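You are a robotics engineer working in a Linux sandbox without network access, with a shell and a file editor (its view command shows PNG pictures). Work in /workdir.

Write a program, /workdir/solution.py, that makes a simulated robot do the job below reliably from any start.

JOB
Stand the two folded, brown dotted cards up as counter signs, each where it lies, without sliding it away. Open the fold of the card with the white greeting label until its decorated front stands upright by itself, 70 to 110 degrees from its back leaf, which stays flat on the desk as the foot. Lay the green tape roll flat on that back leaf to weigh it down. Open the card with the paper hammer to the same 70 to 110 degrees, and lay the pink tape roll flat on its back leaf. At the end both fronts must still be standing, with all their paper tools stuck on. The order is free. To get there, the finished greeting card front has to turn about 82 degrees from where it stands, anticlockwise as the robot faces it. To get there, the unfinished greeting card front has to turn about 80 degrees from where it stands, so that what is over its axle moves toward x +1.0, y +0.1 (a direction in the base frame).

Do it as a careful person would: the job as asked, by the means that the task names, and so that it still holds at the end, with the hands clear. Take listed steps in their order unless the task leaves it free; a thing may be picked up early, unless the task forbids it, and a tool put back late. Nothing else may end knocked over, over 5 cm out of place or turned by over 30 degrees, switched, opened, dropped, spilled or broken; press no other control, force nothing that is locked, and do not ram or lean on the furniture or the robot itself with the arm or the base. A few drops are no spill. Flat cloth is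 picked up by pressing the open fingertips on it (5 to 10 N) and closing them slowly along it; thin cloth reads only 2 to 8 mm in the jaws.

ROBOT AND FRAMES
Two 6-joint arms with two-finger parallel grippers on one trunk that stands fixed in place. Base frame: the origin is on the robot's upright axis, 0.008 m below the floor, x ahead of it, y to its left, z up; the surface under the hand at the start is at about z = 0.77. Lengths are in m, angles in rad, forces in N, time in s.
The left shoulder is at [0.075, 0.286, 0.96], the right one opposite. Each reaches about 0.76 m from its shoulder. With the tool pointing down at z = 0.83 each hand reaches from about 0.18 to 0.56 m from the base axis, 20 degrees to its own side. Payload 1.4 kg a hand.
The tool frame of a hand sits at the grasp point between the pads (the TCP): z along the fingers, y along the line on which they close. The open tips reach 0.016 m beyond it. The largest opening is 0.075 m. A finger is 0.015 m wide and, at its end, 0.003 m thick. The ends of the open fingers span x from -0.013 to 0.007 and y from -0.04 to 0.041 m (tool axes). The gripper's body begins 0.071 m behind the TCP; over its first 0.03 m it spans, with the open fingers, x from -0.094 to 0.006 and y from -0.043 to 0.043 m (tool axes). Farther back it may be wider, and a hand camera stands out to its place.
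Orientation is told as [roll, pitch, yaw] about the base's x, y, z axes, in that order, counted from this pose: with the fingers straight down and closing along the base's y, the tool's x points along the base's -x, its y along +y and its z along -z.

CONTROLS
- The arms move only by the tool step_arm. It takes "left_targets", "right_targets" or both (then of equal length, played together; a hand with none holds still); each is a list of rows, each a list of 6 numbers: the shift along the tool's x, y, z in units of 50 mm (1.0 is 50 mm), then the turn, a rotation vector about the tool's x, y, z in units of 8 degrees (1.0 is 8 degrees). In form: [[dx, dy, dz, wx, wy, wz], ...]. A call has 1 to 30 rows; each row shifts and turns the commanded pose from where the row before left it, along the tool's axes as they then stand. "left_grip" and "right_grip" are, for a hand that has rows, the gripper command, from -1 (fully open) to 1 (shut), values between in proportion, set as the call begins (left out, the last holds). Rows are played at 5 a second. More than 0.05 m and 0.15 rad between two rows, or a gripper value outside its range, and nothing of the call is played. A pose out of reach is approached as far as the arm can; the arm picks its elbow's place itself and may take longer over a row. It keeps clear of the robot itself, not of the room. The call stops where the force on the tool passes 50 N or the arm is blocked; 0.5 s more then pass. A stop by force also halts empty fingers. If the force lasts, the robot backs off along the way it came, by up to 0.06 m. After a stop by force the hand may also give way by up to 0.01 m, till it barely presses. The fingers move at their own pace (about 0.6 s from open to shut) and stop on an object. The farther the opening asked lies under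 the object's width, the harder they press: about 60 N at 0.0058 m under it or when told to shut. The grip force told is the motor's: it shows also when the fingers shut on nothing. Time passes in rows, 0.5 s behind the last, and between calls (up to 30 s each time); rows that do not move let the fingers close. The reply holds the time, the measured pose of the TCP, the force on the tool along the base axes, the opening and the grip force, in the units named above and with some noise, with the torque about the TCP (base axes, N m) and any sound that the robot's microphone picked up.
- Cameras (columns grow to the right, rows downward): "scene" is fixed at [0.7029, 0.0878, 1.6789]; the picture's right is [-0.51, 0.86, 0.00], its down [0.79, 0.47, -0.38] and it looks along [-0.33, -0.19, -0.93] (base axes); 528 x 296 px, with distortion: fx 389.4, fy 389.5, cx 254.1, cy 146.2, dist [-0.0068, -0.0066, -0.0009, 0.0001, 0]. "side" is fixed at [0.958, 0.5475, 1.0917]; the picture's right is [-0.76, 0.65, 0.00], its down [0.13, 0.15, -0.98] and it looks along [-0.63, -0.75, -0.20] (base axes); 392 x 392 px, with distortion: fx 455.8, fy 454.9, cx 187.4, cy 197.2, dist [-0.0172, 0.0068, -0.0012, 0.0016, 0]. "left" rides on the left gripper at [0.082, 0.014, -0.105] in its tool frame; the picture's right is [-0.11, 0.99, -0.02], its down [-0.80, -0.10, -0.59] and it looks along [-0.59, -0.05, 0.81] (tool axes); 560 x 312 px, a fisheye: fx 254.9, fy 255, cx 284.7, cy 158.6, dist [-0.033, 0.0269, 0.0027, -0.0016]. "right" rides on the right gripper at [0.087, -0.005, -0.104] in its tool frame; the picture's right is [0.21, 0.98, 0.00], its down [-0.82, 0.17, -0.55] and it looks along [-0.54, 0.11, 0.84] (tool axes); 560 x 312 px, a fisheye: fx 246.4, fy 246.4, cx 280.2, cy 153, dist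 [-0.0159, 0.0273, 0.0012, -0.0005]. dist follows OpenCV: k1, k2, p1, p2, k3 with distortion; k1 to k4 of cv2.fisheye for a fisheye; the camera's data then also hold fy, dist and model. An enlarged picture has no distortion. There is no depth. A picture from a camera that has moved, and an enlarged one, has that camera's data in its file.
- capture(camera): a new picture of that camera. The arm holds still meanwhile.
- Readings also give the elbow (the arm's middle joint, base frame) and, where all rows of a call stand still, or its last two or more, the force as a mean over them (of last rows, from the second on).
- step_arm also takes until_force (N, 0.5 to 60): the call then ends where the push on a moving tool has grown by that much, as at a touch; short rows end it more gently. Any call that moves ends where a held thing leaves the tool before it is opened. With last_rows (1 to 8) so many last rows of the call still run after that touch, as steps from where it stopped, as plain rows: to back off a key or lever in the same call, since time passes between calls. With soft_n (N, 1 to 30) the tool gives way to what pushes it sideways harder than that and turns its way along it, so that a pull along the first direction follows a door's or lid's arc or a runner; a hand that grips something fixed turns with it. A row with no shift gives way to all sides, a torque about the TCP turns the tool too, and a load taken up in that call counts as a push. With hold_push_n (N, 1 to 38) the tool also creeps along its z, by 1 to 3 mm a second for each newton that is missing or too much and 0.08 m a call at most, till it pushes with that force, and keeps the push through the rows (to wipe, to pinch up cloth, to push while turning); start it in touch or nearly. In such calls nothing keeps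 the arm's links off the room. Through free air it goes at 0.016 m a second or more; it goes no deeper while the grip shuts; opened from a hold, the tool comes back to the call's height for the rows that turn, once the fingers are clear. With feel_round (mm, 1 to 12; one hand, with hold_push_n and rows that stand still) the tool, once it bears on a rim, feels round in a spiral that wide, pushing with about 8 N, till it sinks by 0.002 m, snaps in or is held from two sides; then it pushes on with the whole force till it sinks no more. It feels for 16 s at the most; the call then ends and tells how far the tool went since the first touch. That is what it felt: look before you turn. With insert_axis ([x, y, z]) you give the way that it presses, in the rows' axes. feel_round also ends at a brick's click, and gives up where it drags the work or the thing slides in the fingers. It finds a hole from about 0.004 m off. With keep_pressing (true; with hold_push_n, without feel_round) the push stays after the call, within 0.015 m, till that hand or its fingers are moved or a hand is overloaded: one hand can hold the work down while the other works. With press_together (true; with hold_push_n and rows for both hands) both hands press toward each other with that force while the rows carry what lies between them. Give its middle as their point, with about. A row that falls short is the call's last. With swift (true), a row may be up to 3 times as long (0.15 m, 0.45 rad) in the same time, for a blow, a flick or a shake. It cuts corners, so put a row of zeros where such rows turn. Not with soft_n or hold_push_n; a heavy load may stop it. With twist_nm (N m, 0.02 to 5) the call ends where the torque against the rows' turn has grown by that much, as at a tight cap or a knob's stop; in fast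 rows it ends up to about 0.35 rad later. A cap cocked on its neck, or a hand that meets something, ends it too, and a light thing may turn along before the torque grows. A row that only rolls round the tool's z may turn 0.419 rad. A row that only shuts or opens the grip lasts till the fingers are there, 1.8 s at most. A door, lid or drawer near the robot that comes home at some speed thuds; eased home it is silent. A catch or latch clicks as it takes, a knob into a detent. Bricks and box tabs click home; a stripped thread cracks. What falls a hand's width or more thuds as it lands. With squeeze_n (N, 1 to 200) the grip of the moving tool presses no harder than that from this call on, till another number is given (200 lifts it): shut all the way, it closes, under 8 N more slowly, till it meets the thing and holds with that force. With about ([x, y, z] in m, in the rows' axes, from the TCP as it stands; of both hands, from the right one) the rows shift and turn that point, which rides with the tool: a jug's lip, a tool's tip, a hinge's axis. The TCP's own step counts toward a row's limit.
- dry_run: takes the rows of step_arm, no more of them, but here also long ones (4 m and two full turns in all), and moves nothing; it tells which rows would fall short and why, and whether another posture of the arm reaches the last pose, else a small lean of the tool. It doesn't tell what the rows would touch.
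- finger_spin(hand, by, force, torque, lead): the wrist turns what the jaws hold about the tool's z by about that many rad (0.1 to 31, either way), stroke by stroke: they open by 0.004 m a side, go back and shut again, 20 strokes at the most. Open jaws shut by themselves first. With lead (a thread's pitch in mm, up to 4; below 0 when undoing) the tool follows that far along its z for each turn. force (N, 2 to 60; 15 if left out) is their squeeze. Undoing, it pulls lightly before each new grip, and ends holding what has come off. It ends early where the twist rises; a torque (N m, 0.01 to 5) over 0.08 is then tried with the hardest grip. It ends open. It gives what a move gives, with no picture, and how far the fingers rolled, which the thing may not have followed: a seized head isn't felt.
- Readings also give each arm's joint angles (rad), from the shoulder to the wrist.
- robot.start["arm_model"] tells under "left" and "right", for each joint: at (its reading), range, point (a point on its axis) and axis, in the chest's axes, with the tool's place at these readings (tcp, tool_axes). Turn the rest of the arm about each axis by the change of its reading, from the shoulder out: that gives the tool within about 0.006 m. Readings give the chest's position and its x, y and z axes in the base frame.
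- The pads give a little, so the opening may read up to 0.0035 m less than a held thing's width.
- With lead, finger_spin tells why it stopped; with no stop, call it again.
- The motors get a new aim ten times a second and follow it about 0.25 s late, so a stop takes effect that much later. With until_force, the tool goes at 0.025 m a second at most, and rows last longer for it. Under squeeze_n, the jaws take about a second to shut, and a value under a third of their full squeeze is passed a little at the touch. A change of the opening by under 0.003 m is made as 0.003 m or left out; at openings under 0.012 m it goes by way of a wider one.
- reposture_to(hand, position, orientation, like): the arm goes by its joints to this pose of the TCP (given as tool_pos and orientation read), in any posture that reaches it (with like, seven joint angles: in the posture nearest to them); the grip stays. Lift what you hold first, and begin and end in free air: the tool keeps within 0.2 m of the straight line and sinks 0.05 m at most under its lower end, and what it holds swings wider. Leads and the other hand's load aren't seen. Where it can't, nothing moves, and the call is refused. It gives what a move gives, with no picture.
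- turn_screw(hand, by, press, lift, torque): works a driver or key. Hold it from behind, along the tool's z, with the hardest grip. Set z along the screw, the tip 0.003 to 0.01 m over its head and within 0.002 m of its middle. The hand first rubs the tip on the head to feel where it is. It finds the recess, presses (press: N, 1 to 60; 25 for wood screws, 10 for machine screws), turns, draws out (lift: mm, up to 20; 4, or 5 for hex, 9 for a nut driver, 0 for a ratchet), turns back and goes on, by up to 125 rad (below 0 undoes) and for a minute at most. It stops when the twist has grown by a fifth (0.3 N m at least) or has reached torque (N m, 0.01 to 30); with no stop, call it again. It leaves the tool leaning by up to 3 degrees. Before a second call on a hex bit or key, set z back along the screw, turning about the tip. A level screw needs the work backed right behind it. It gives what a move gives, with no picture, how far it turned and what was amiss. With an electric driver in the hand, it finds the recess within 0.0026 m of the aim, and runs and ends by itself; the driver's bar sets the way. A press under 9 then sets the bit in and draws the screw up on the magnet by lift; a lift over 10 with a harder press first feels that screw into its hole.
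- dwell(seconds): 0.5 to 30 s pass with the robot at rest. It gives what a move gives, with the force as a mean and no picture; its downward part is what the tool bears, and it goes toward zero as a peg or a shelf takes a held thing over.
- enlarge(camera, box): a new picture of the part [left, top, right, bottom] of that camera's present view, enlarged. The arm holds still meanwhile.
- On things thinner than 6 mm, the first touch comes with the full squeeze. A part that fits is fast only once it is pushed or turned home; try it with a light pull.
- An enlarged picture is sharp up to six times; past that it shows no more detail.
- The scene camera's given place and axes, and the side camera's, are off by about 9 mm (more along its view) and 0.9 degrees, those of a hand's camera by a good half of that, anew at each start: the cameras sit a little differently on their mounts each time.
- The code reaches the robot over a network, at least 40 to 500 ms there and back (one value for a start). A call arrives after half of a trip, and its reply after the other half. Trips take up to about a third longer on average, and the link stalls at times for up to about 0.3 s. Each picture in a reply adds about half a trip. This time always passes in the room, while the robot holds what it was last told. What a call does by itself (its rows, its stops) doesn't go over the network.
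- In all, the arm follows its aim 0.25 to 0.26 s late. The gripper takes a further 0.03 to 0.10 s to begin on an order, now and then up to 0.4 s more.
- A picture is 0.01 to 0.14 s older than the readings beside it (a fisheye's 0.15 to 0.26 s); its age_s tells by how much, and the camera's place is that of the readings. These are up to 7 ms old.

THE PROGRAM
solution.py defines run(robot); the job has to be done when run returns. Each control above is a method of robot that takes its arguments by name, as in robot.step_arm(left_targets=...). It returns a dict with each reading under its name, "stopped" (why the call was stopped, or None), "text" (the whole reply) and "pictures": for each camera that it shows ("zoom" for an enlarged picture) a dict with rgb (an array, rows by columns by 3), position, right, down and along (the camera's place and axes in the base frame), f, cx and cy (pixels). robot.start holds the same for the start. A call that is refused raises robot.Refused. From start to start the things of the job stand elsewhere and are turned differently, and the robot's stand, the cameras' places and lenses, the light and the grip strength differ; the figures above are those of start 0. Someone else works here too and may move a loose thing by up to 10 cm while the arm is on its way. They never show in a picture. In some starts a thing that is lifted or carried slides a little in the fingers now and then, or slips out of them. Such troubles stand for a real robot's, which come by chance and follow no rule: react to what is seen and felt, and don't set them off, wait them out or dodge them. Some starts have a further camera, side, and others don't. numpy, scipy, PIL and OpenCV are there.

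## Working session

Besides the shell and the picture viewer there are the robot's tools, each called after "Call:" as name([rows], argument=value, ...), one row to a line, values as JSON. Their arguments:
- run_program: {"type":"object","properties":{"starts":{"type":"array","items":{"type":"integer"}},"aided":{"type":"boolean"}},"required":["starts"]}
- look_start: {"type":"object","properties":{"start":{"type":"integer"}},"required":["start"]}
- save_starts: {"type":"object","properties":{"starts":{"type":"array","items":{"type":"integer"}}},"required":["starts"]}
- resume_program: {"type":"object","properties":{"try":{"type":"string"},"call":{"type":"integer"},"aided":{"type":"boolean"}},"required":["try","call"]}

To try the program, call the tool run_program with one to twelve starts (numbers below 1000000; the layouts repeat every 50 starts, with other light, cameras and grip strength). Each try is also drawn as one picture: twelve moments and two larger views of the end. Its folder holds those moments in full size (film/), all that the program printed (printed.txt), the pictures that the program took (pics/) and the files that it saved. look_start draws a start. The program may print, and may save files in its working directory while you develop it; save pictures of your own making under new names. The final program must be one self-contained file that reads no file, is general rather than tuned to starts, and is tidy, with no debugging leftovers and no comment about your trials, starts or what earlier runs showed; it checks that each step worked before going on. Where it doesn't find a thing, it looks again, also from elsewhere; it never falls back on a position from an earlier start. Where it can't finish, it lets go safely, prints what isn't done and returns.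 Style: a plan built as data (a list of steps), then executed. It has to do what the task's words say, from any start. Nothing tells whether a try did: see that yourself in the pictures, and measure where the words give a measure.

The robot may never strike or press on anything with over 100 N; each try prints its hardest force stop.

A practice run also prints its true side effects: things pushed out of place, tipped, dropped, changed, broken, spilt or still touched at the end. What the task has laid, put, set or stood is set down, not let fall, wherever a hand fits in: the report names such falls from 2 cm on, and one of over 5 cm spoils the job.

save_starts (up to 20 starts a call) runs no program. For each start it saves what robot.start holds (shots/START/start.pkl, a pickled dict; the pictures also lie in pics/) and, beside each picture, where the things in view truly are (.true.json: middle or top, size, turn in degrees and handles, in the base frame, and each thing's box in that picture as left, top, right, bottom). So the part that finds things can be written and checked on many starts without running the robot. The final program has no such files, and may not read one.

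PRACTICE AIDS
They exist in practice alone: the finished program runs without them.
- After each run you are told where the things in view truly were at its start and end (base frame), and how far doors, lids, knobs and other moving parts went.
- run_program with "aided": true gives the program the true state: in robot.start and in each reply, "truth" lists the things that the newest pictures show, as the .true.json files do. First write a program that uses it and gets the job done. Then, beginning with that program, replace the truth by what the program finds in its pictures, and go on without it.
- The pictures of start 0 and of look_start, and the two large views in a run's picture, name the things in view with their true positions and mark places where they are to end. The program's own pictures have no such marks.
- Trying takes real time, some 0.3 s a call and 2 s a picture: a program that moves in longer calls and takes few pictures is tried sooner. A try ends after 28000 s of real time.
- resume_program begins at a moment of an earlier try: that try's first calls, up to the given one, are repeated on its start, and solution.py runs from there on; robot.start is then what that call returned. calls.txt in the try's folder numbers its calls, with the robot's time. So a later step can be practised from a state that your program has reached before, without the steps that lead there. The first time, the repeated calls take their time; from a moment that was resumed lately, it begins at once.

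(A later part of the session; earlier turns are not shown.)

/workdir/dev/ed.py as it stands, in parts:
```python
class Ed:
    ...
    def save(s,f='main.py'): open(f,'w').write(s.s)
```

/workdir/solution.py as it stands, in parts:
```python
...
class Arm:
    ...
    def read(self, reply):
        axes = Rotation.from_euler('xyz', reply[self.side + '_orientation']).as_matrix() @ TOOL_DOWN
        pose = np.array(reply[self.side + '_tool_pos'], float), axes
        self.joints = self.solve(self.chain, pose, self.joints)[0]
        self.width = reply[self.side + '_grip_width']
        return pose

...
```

View /tmp/end022_A.png

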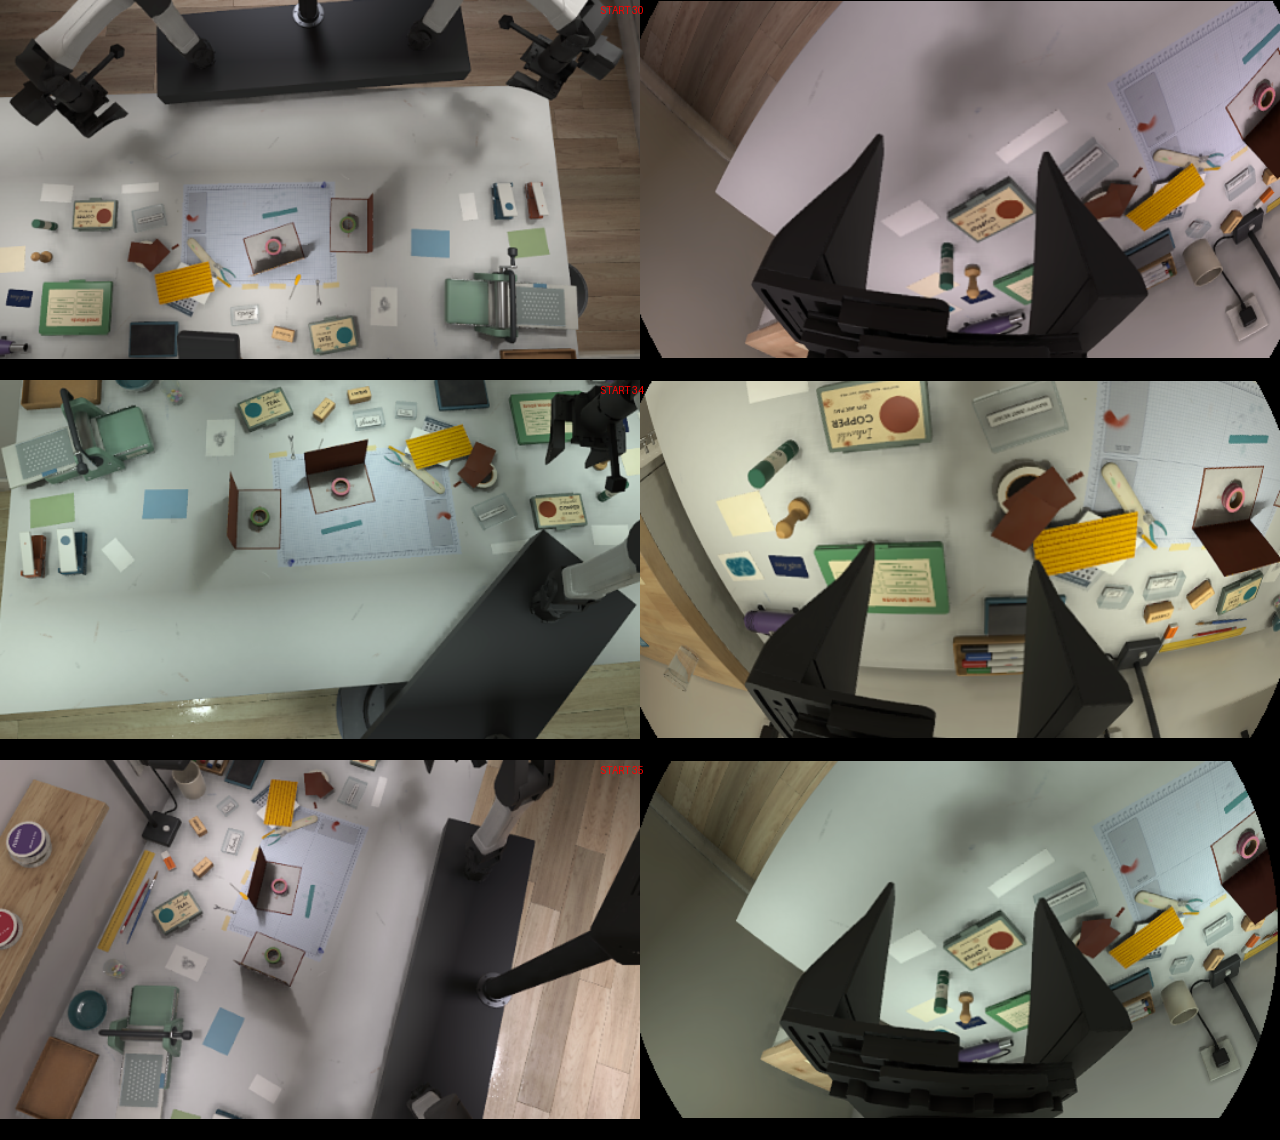

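View /tmp/end022_B.png

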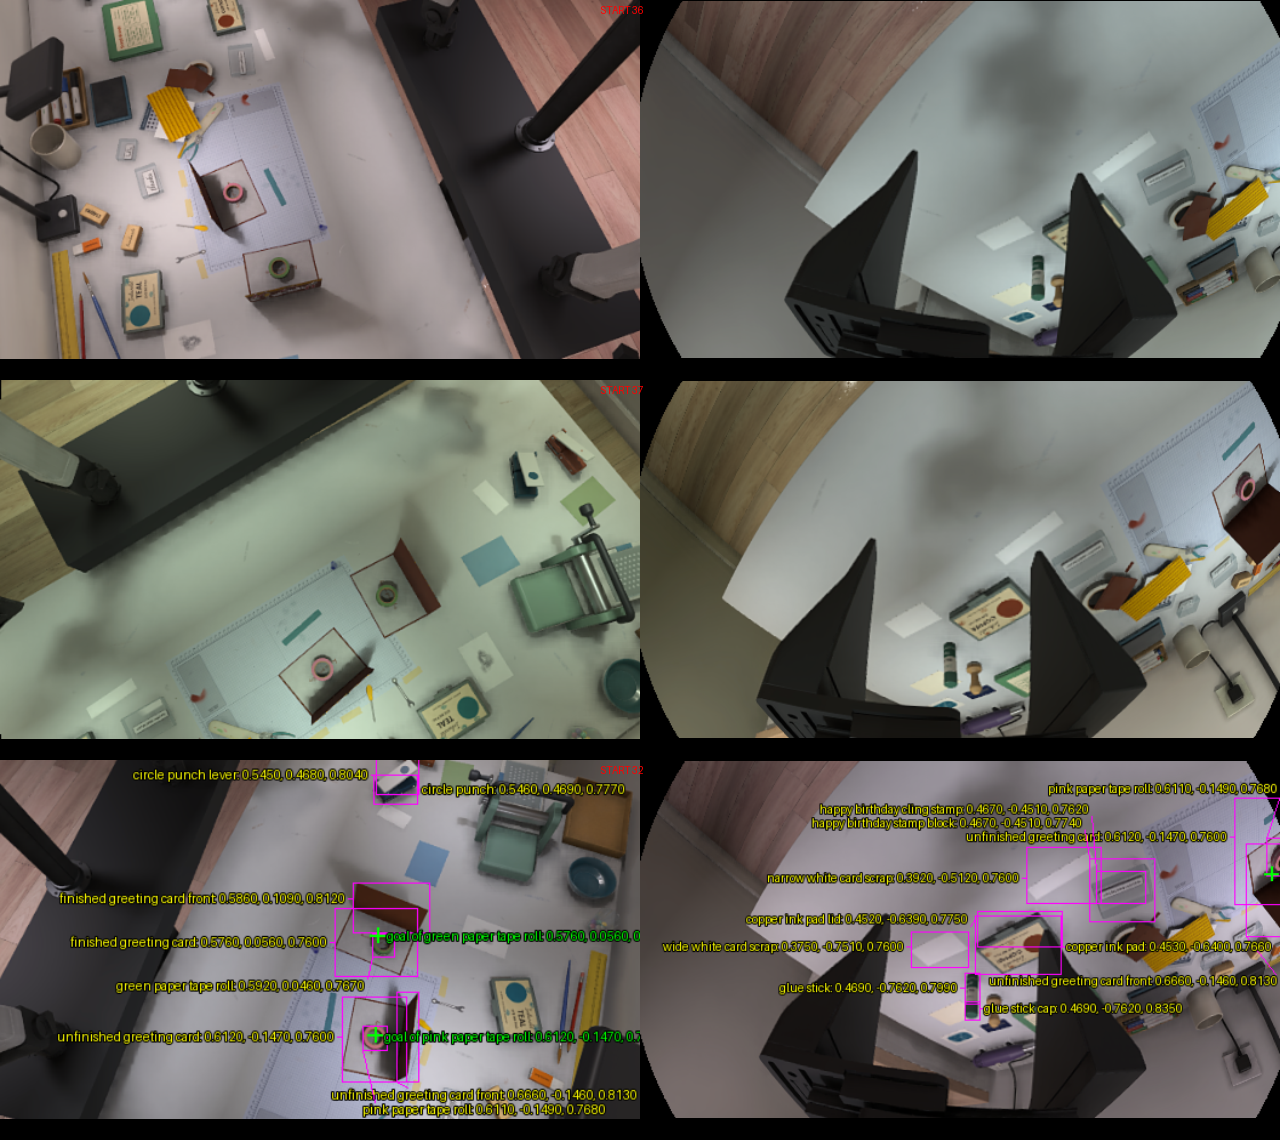

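View /tmp/end022_C.png

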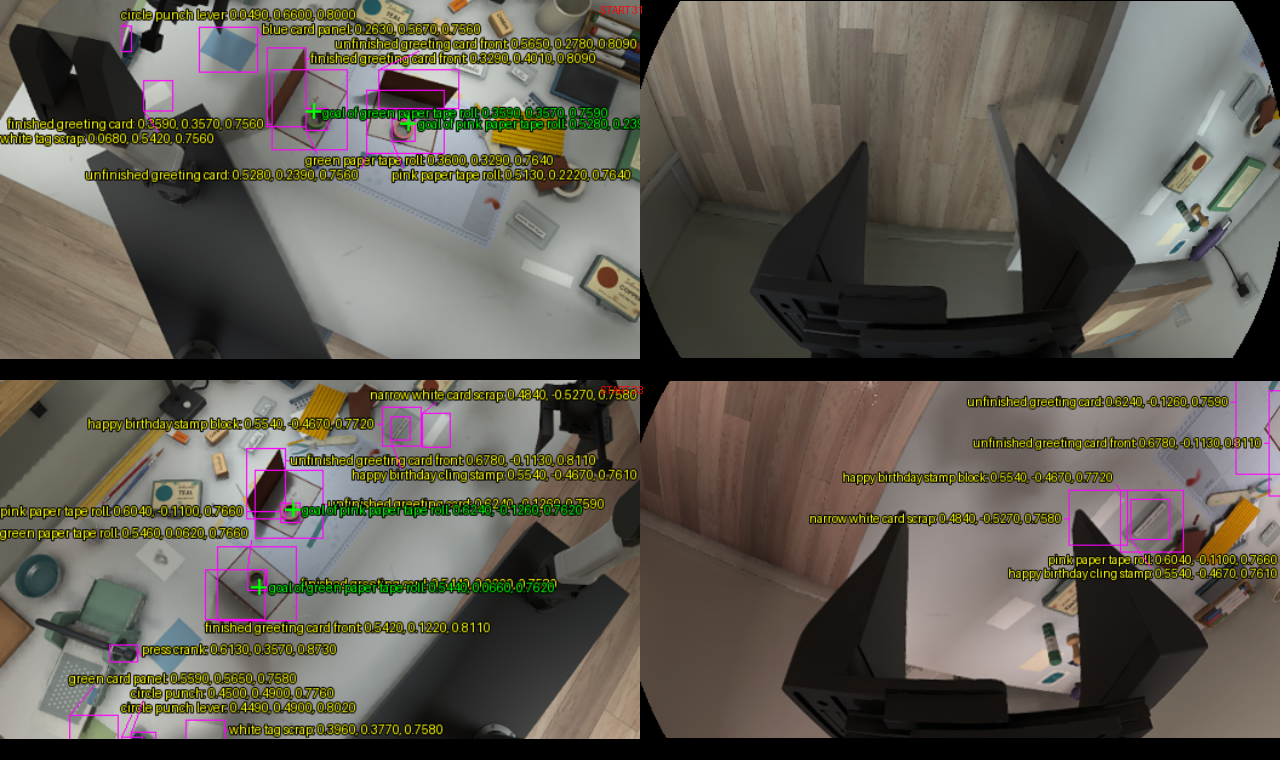

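```bash
cd /workdir && for s in 30 34 35 36 37; do ls runs/022_start$s/pics | grep scene | grep png | tr '\n' ' '; echo; done; python3 -c "
from PIL import Image, ImageDraw
import glob
C={30:(310,235),34:(300,118),35:(275,160),36:(260,230),37:(360,250)}
M=Image.new('RGB',(1200,5*400))
for i,(s,(cx,cy)) in enumerate(C.items()):
    fs=sorted(glob.glob(f'runs/022_start{s}/film/*.png'))
    a=Image.open(fs[0]).convert('RGB'); b=Image.open(fs[-1]).convert('RGB')
    print(s,a.size,fs[-1])
    k=a.size[0]/640
    box=[int(k*v) for v in (cx-105,cy-105,cx+105,cy+105)]
    a=a.crop(box).resize((400,400),Image.LANCZOS); b=b.crop(box).resize((400,400),Image.LANCZOS)
    c=Image.blend(a,b,.5)
    ImageDraw.Draw(a).text((4,4),f'START {s}',fill=(255,0,0))
    for j,im in enumerate((a,b,c)): M.paste(im,(400*j,400*i))
M.save('/tmp/startend022.png')
"
```

```text
000_scene.png 
000_scene.png 
000_scene.png 
000_scene.png 
000_scene.png 
30 (640, 400) runs/022_start30/film/11_292s.png
34 (640, 400) runs/022_start34/film/11_282s.png
35 (640, 400) runs/022_start35/film/11_304s.png
36 (640, 400) runs/022_start36/film/11_250s.png
37 (640, 400) runs/022_start37/film/11_282s.png
```

View /tmp/startend022.png

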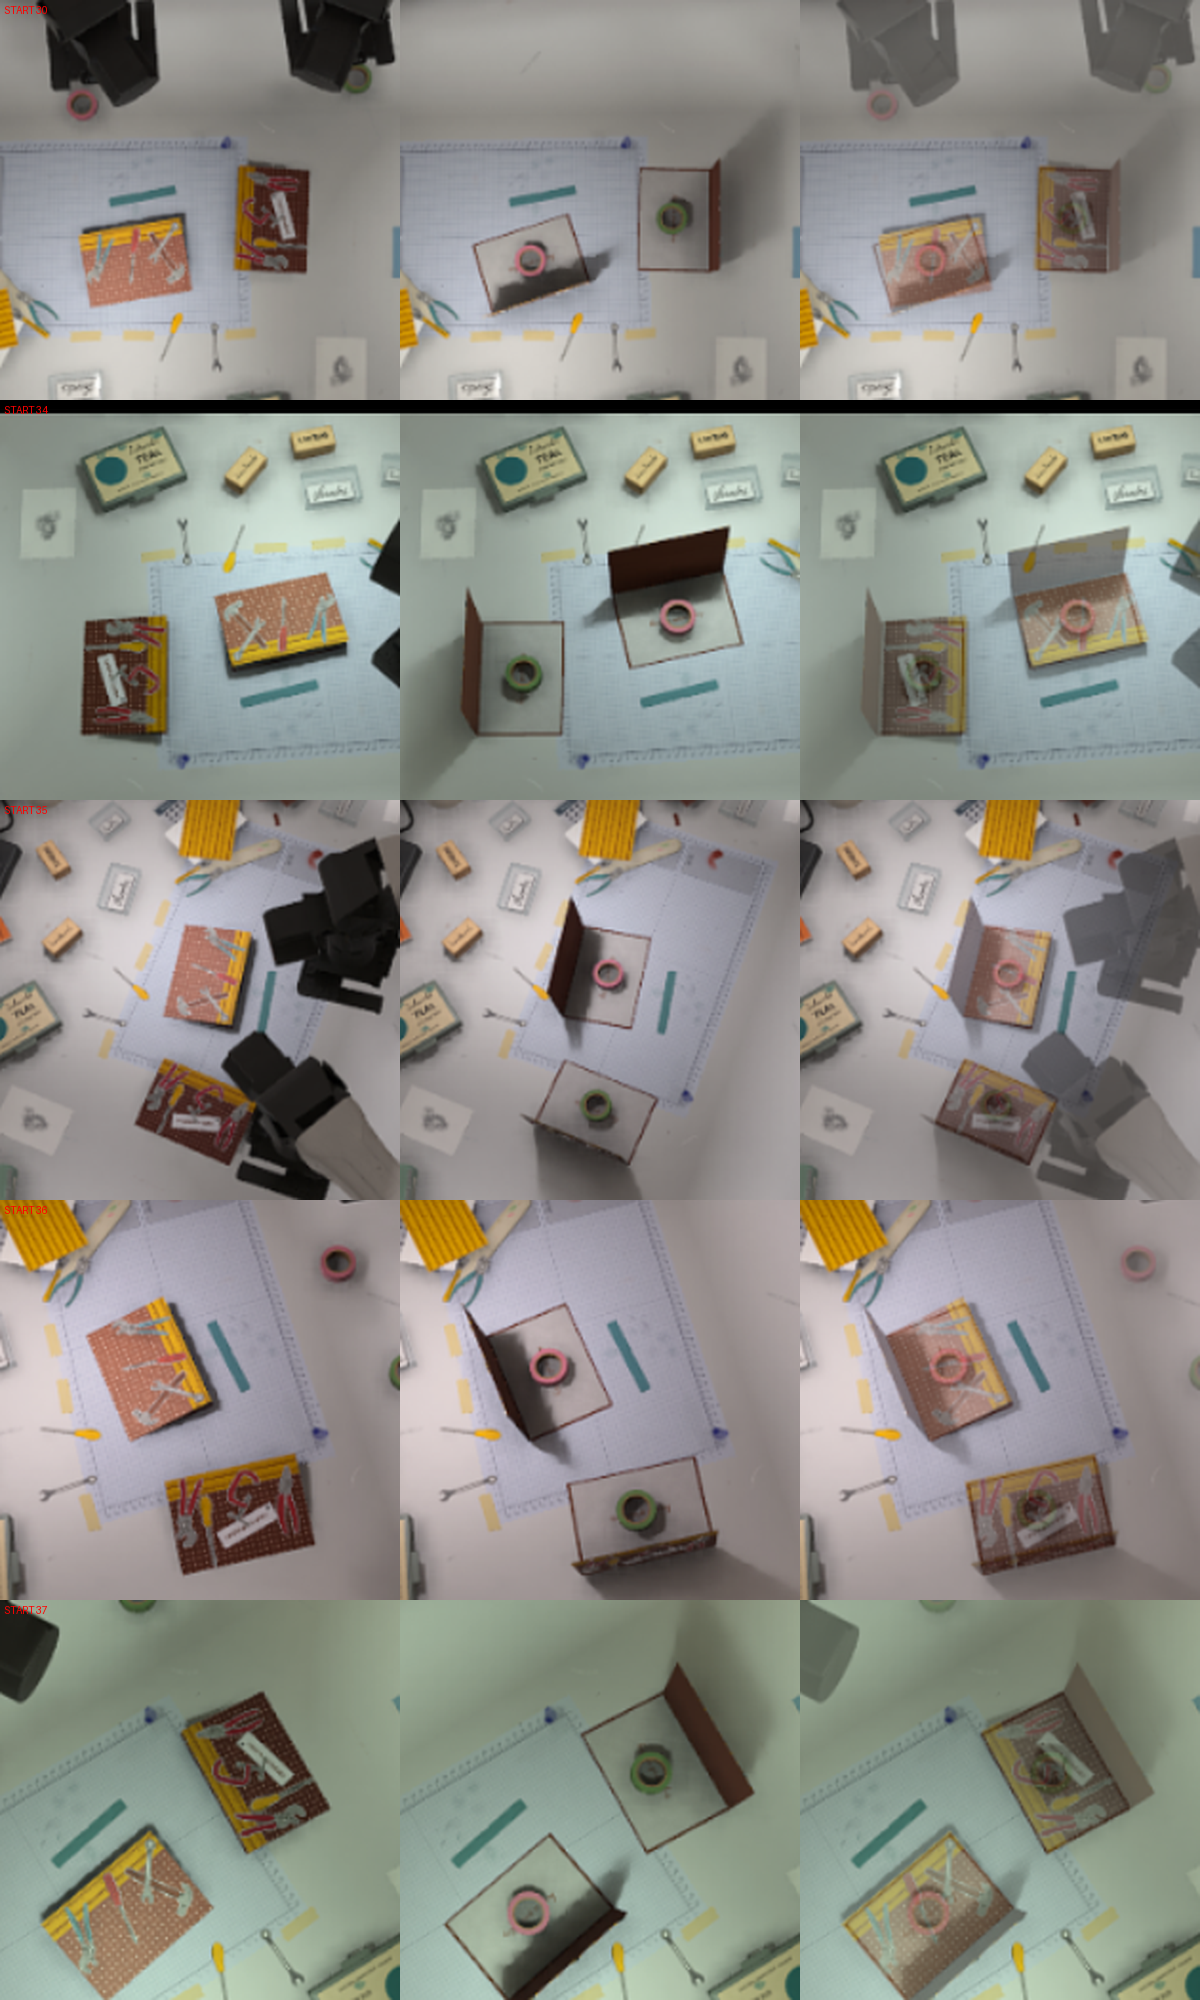

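```bash
cd /workdir && grep -n -B4 -A4 "left the tool" runs/022_start32/calls.txt | cut -c1-400; wc -l solution.py; grep -n -i -E "open\(|truth|pickle|imwrite|\.save|start [0-9]|run [0-9]|debug" solution.py
```

```text
1207 solution.py
```

```bash
cd /workdir && tail -n 95 runs/022_start32/calls.txt | cut -c1-200 | grep -n -i -E "stop|left the|held" ; tail -n 5 runs/022_start32/calls.txt | cut -c1-200; python3 -c "import ast;ast.parse(open('solution.py').read());print('parses')"
```

```text
153 325.8 s step_arm
154 326.0 s capture
155 329.8 s step_arm
156 330.1 s capture
157 337.0 s step_arm
parses
```

View /workdir/runs/022_start32/film.png

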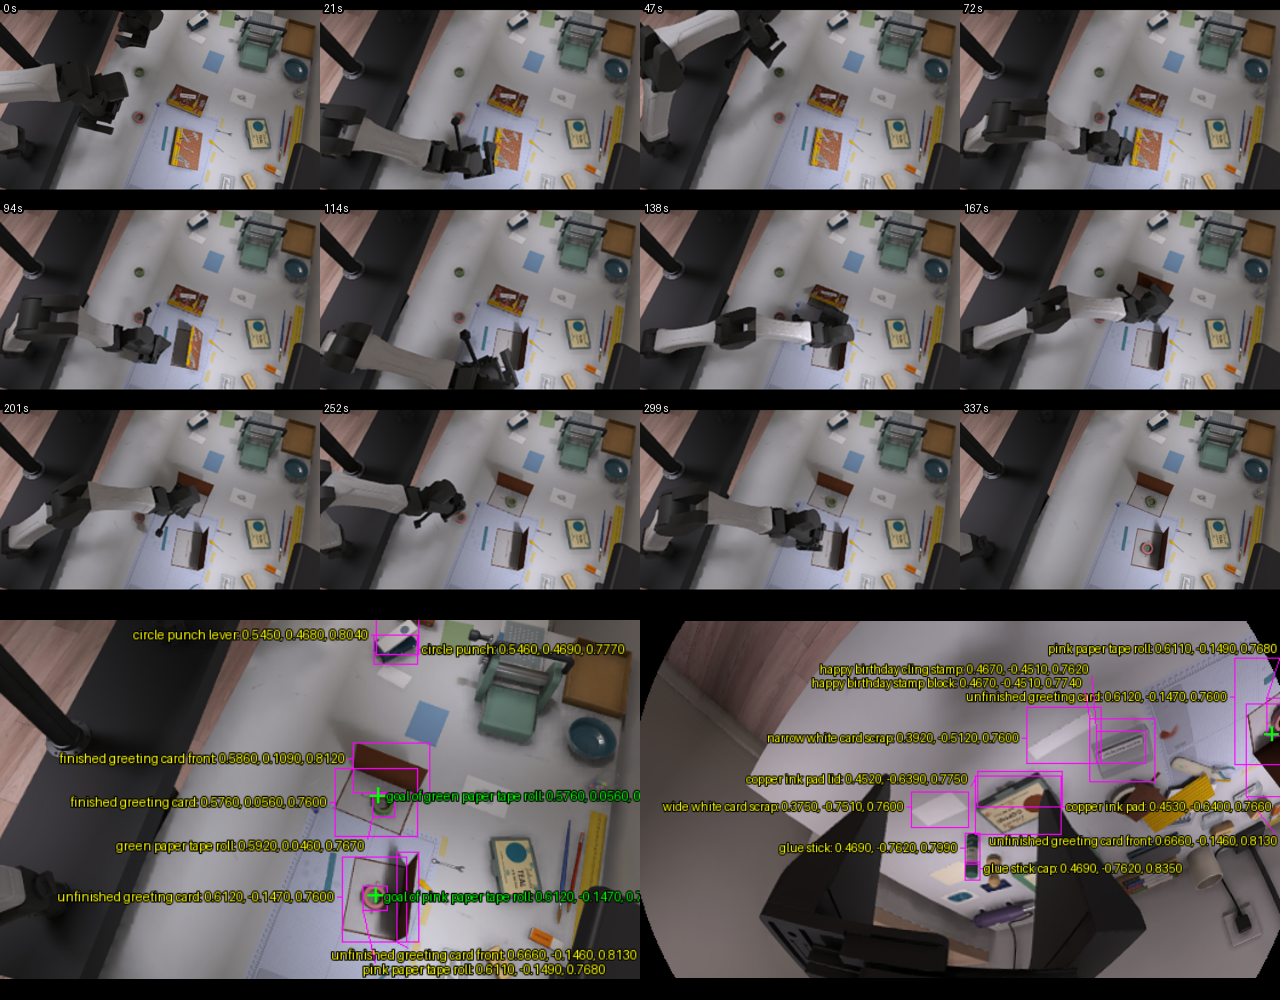

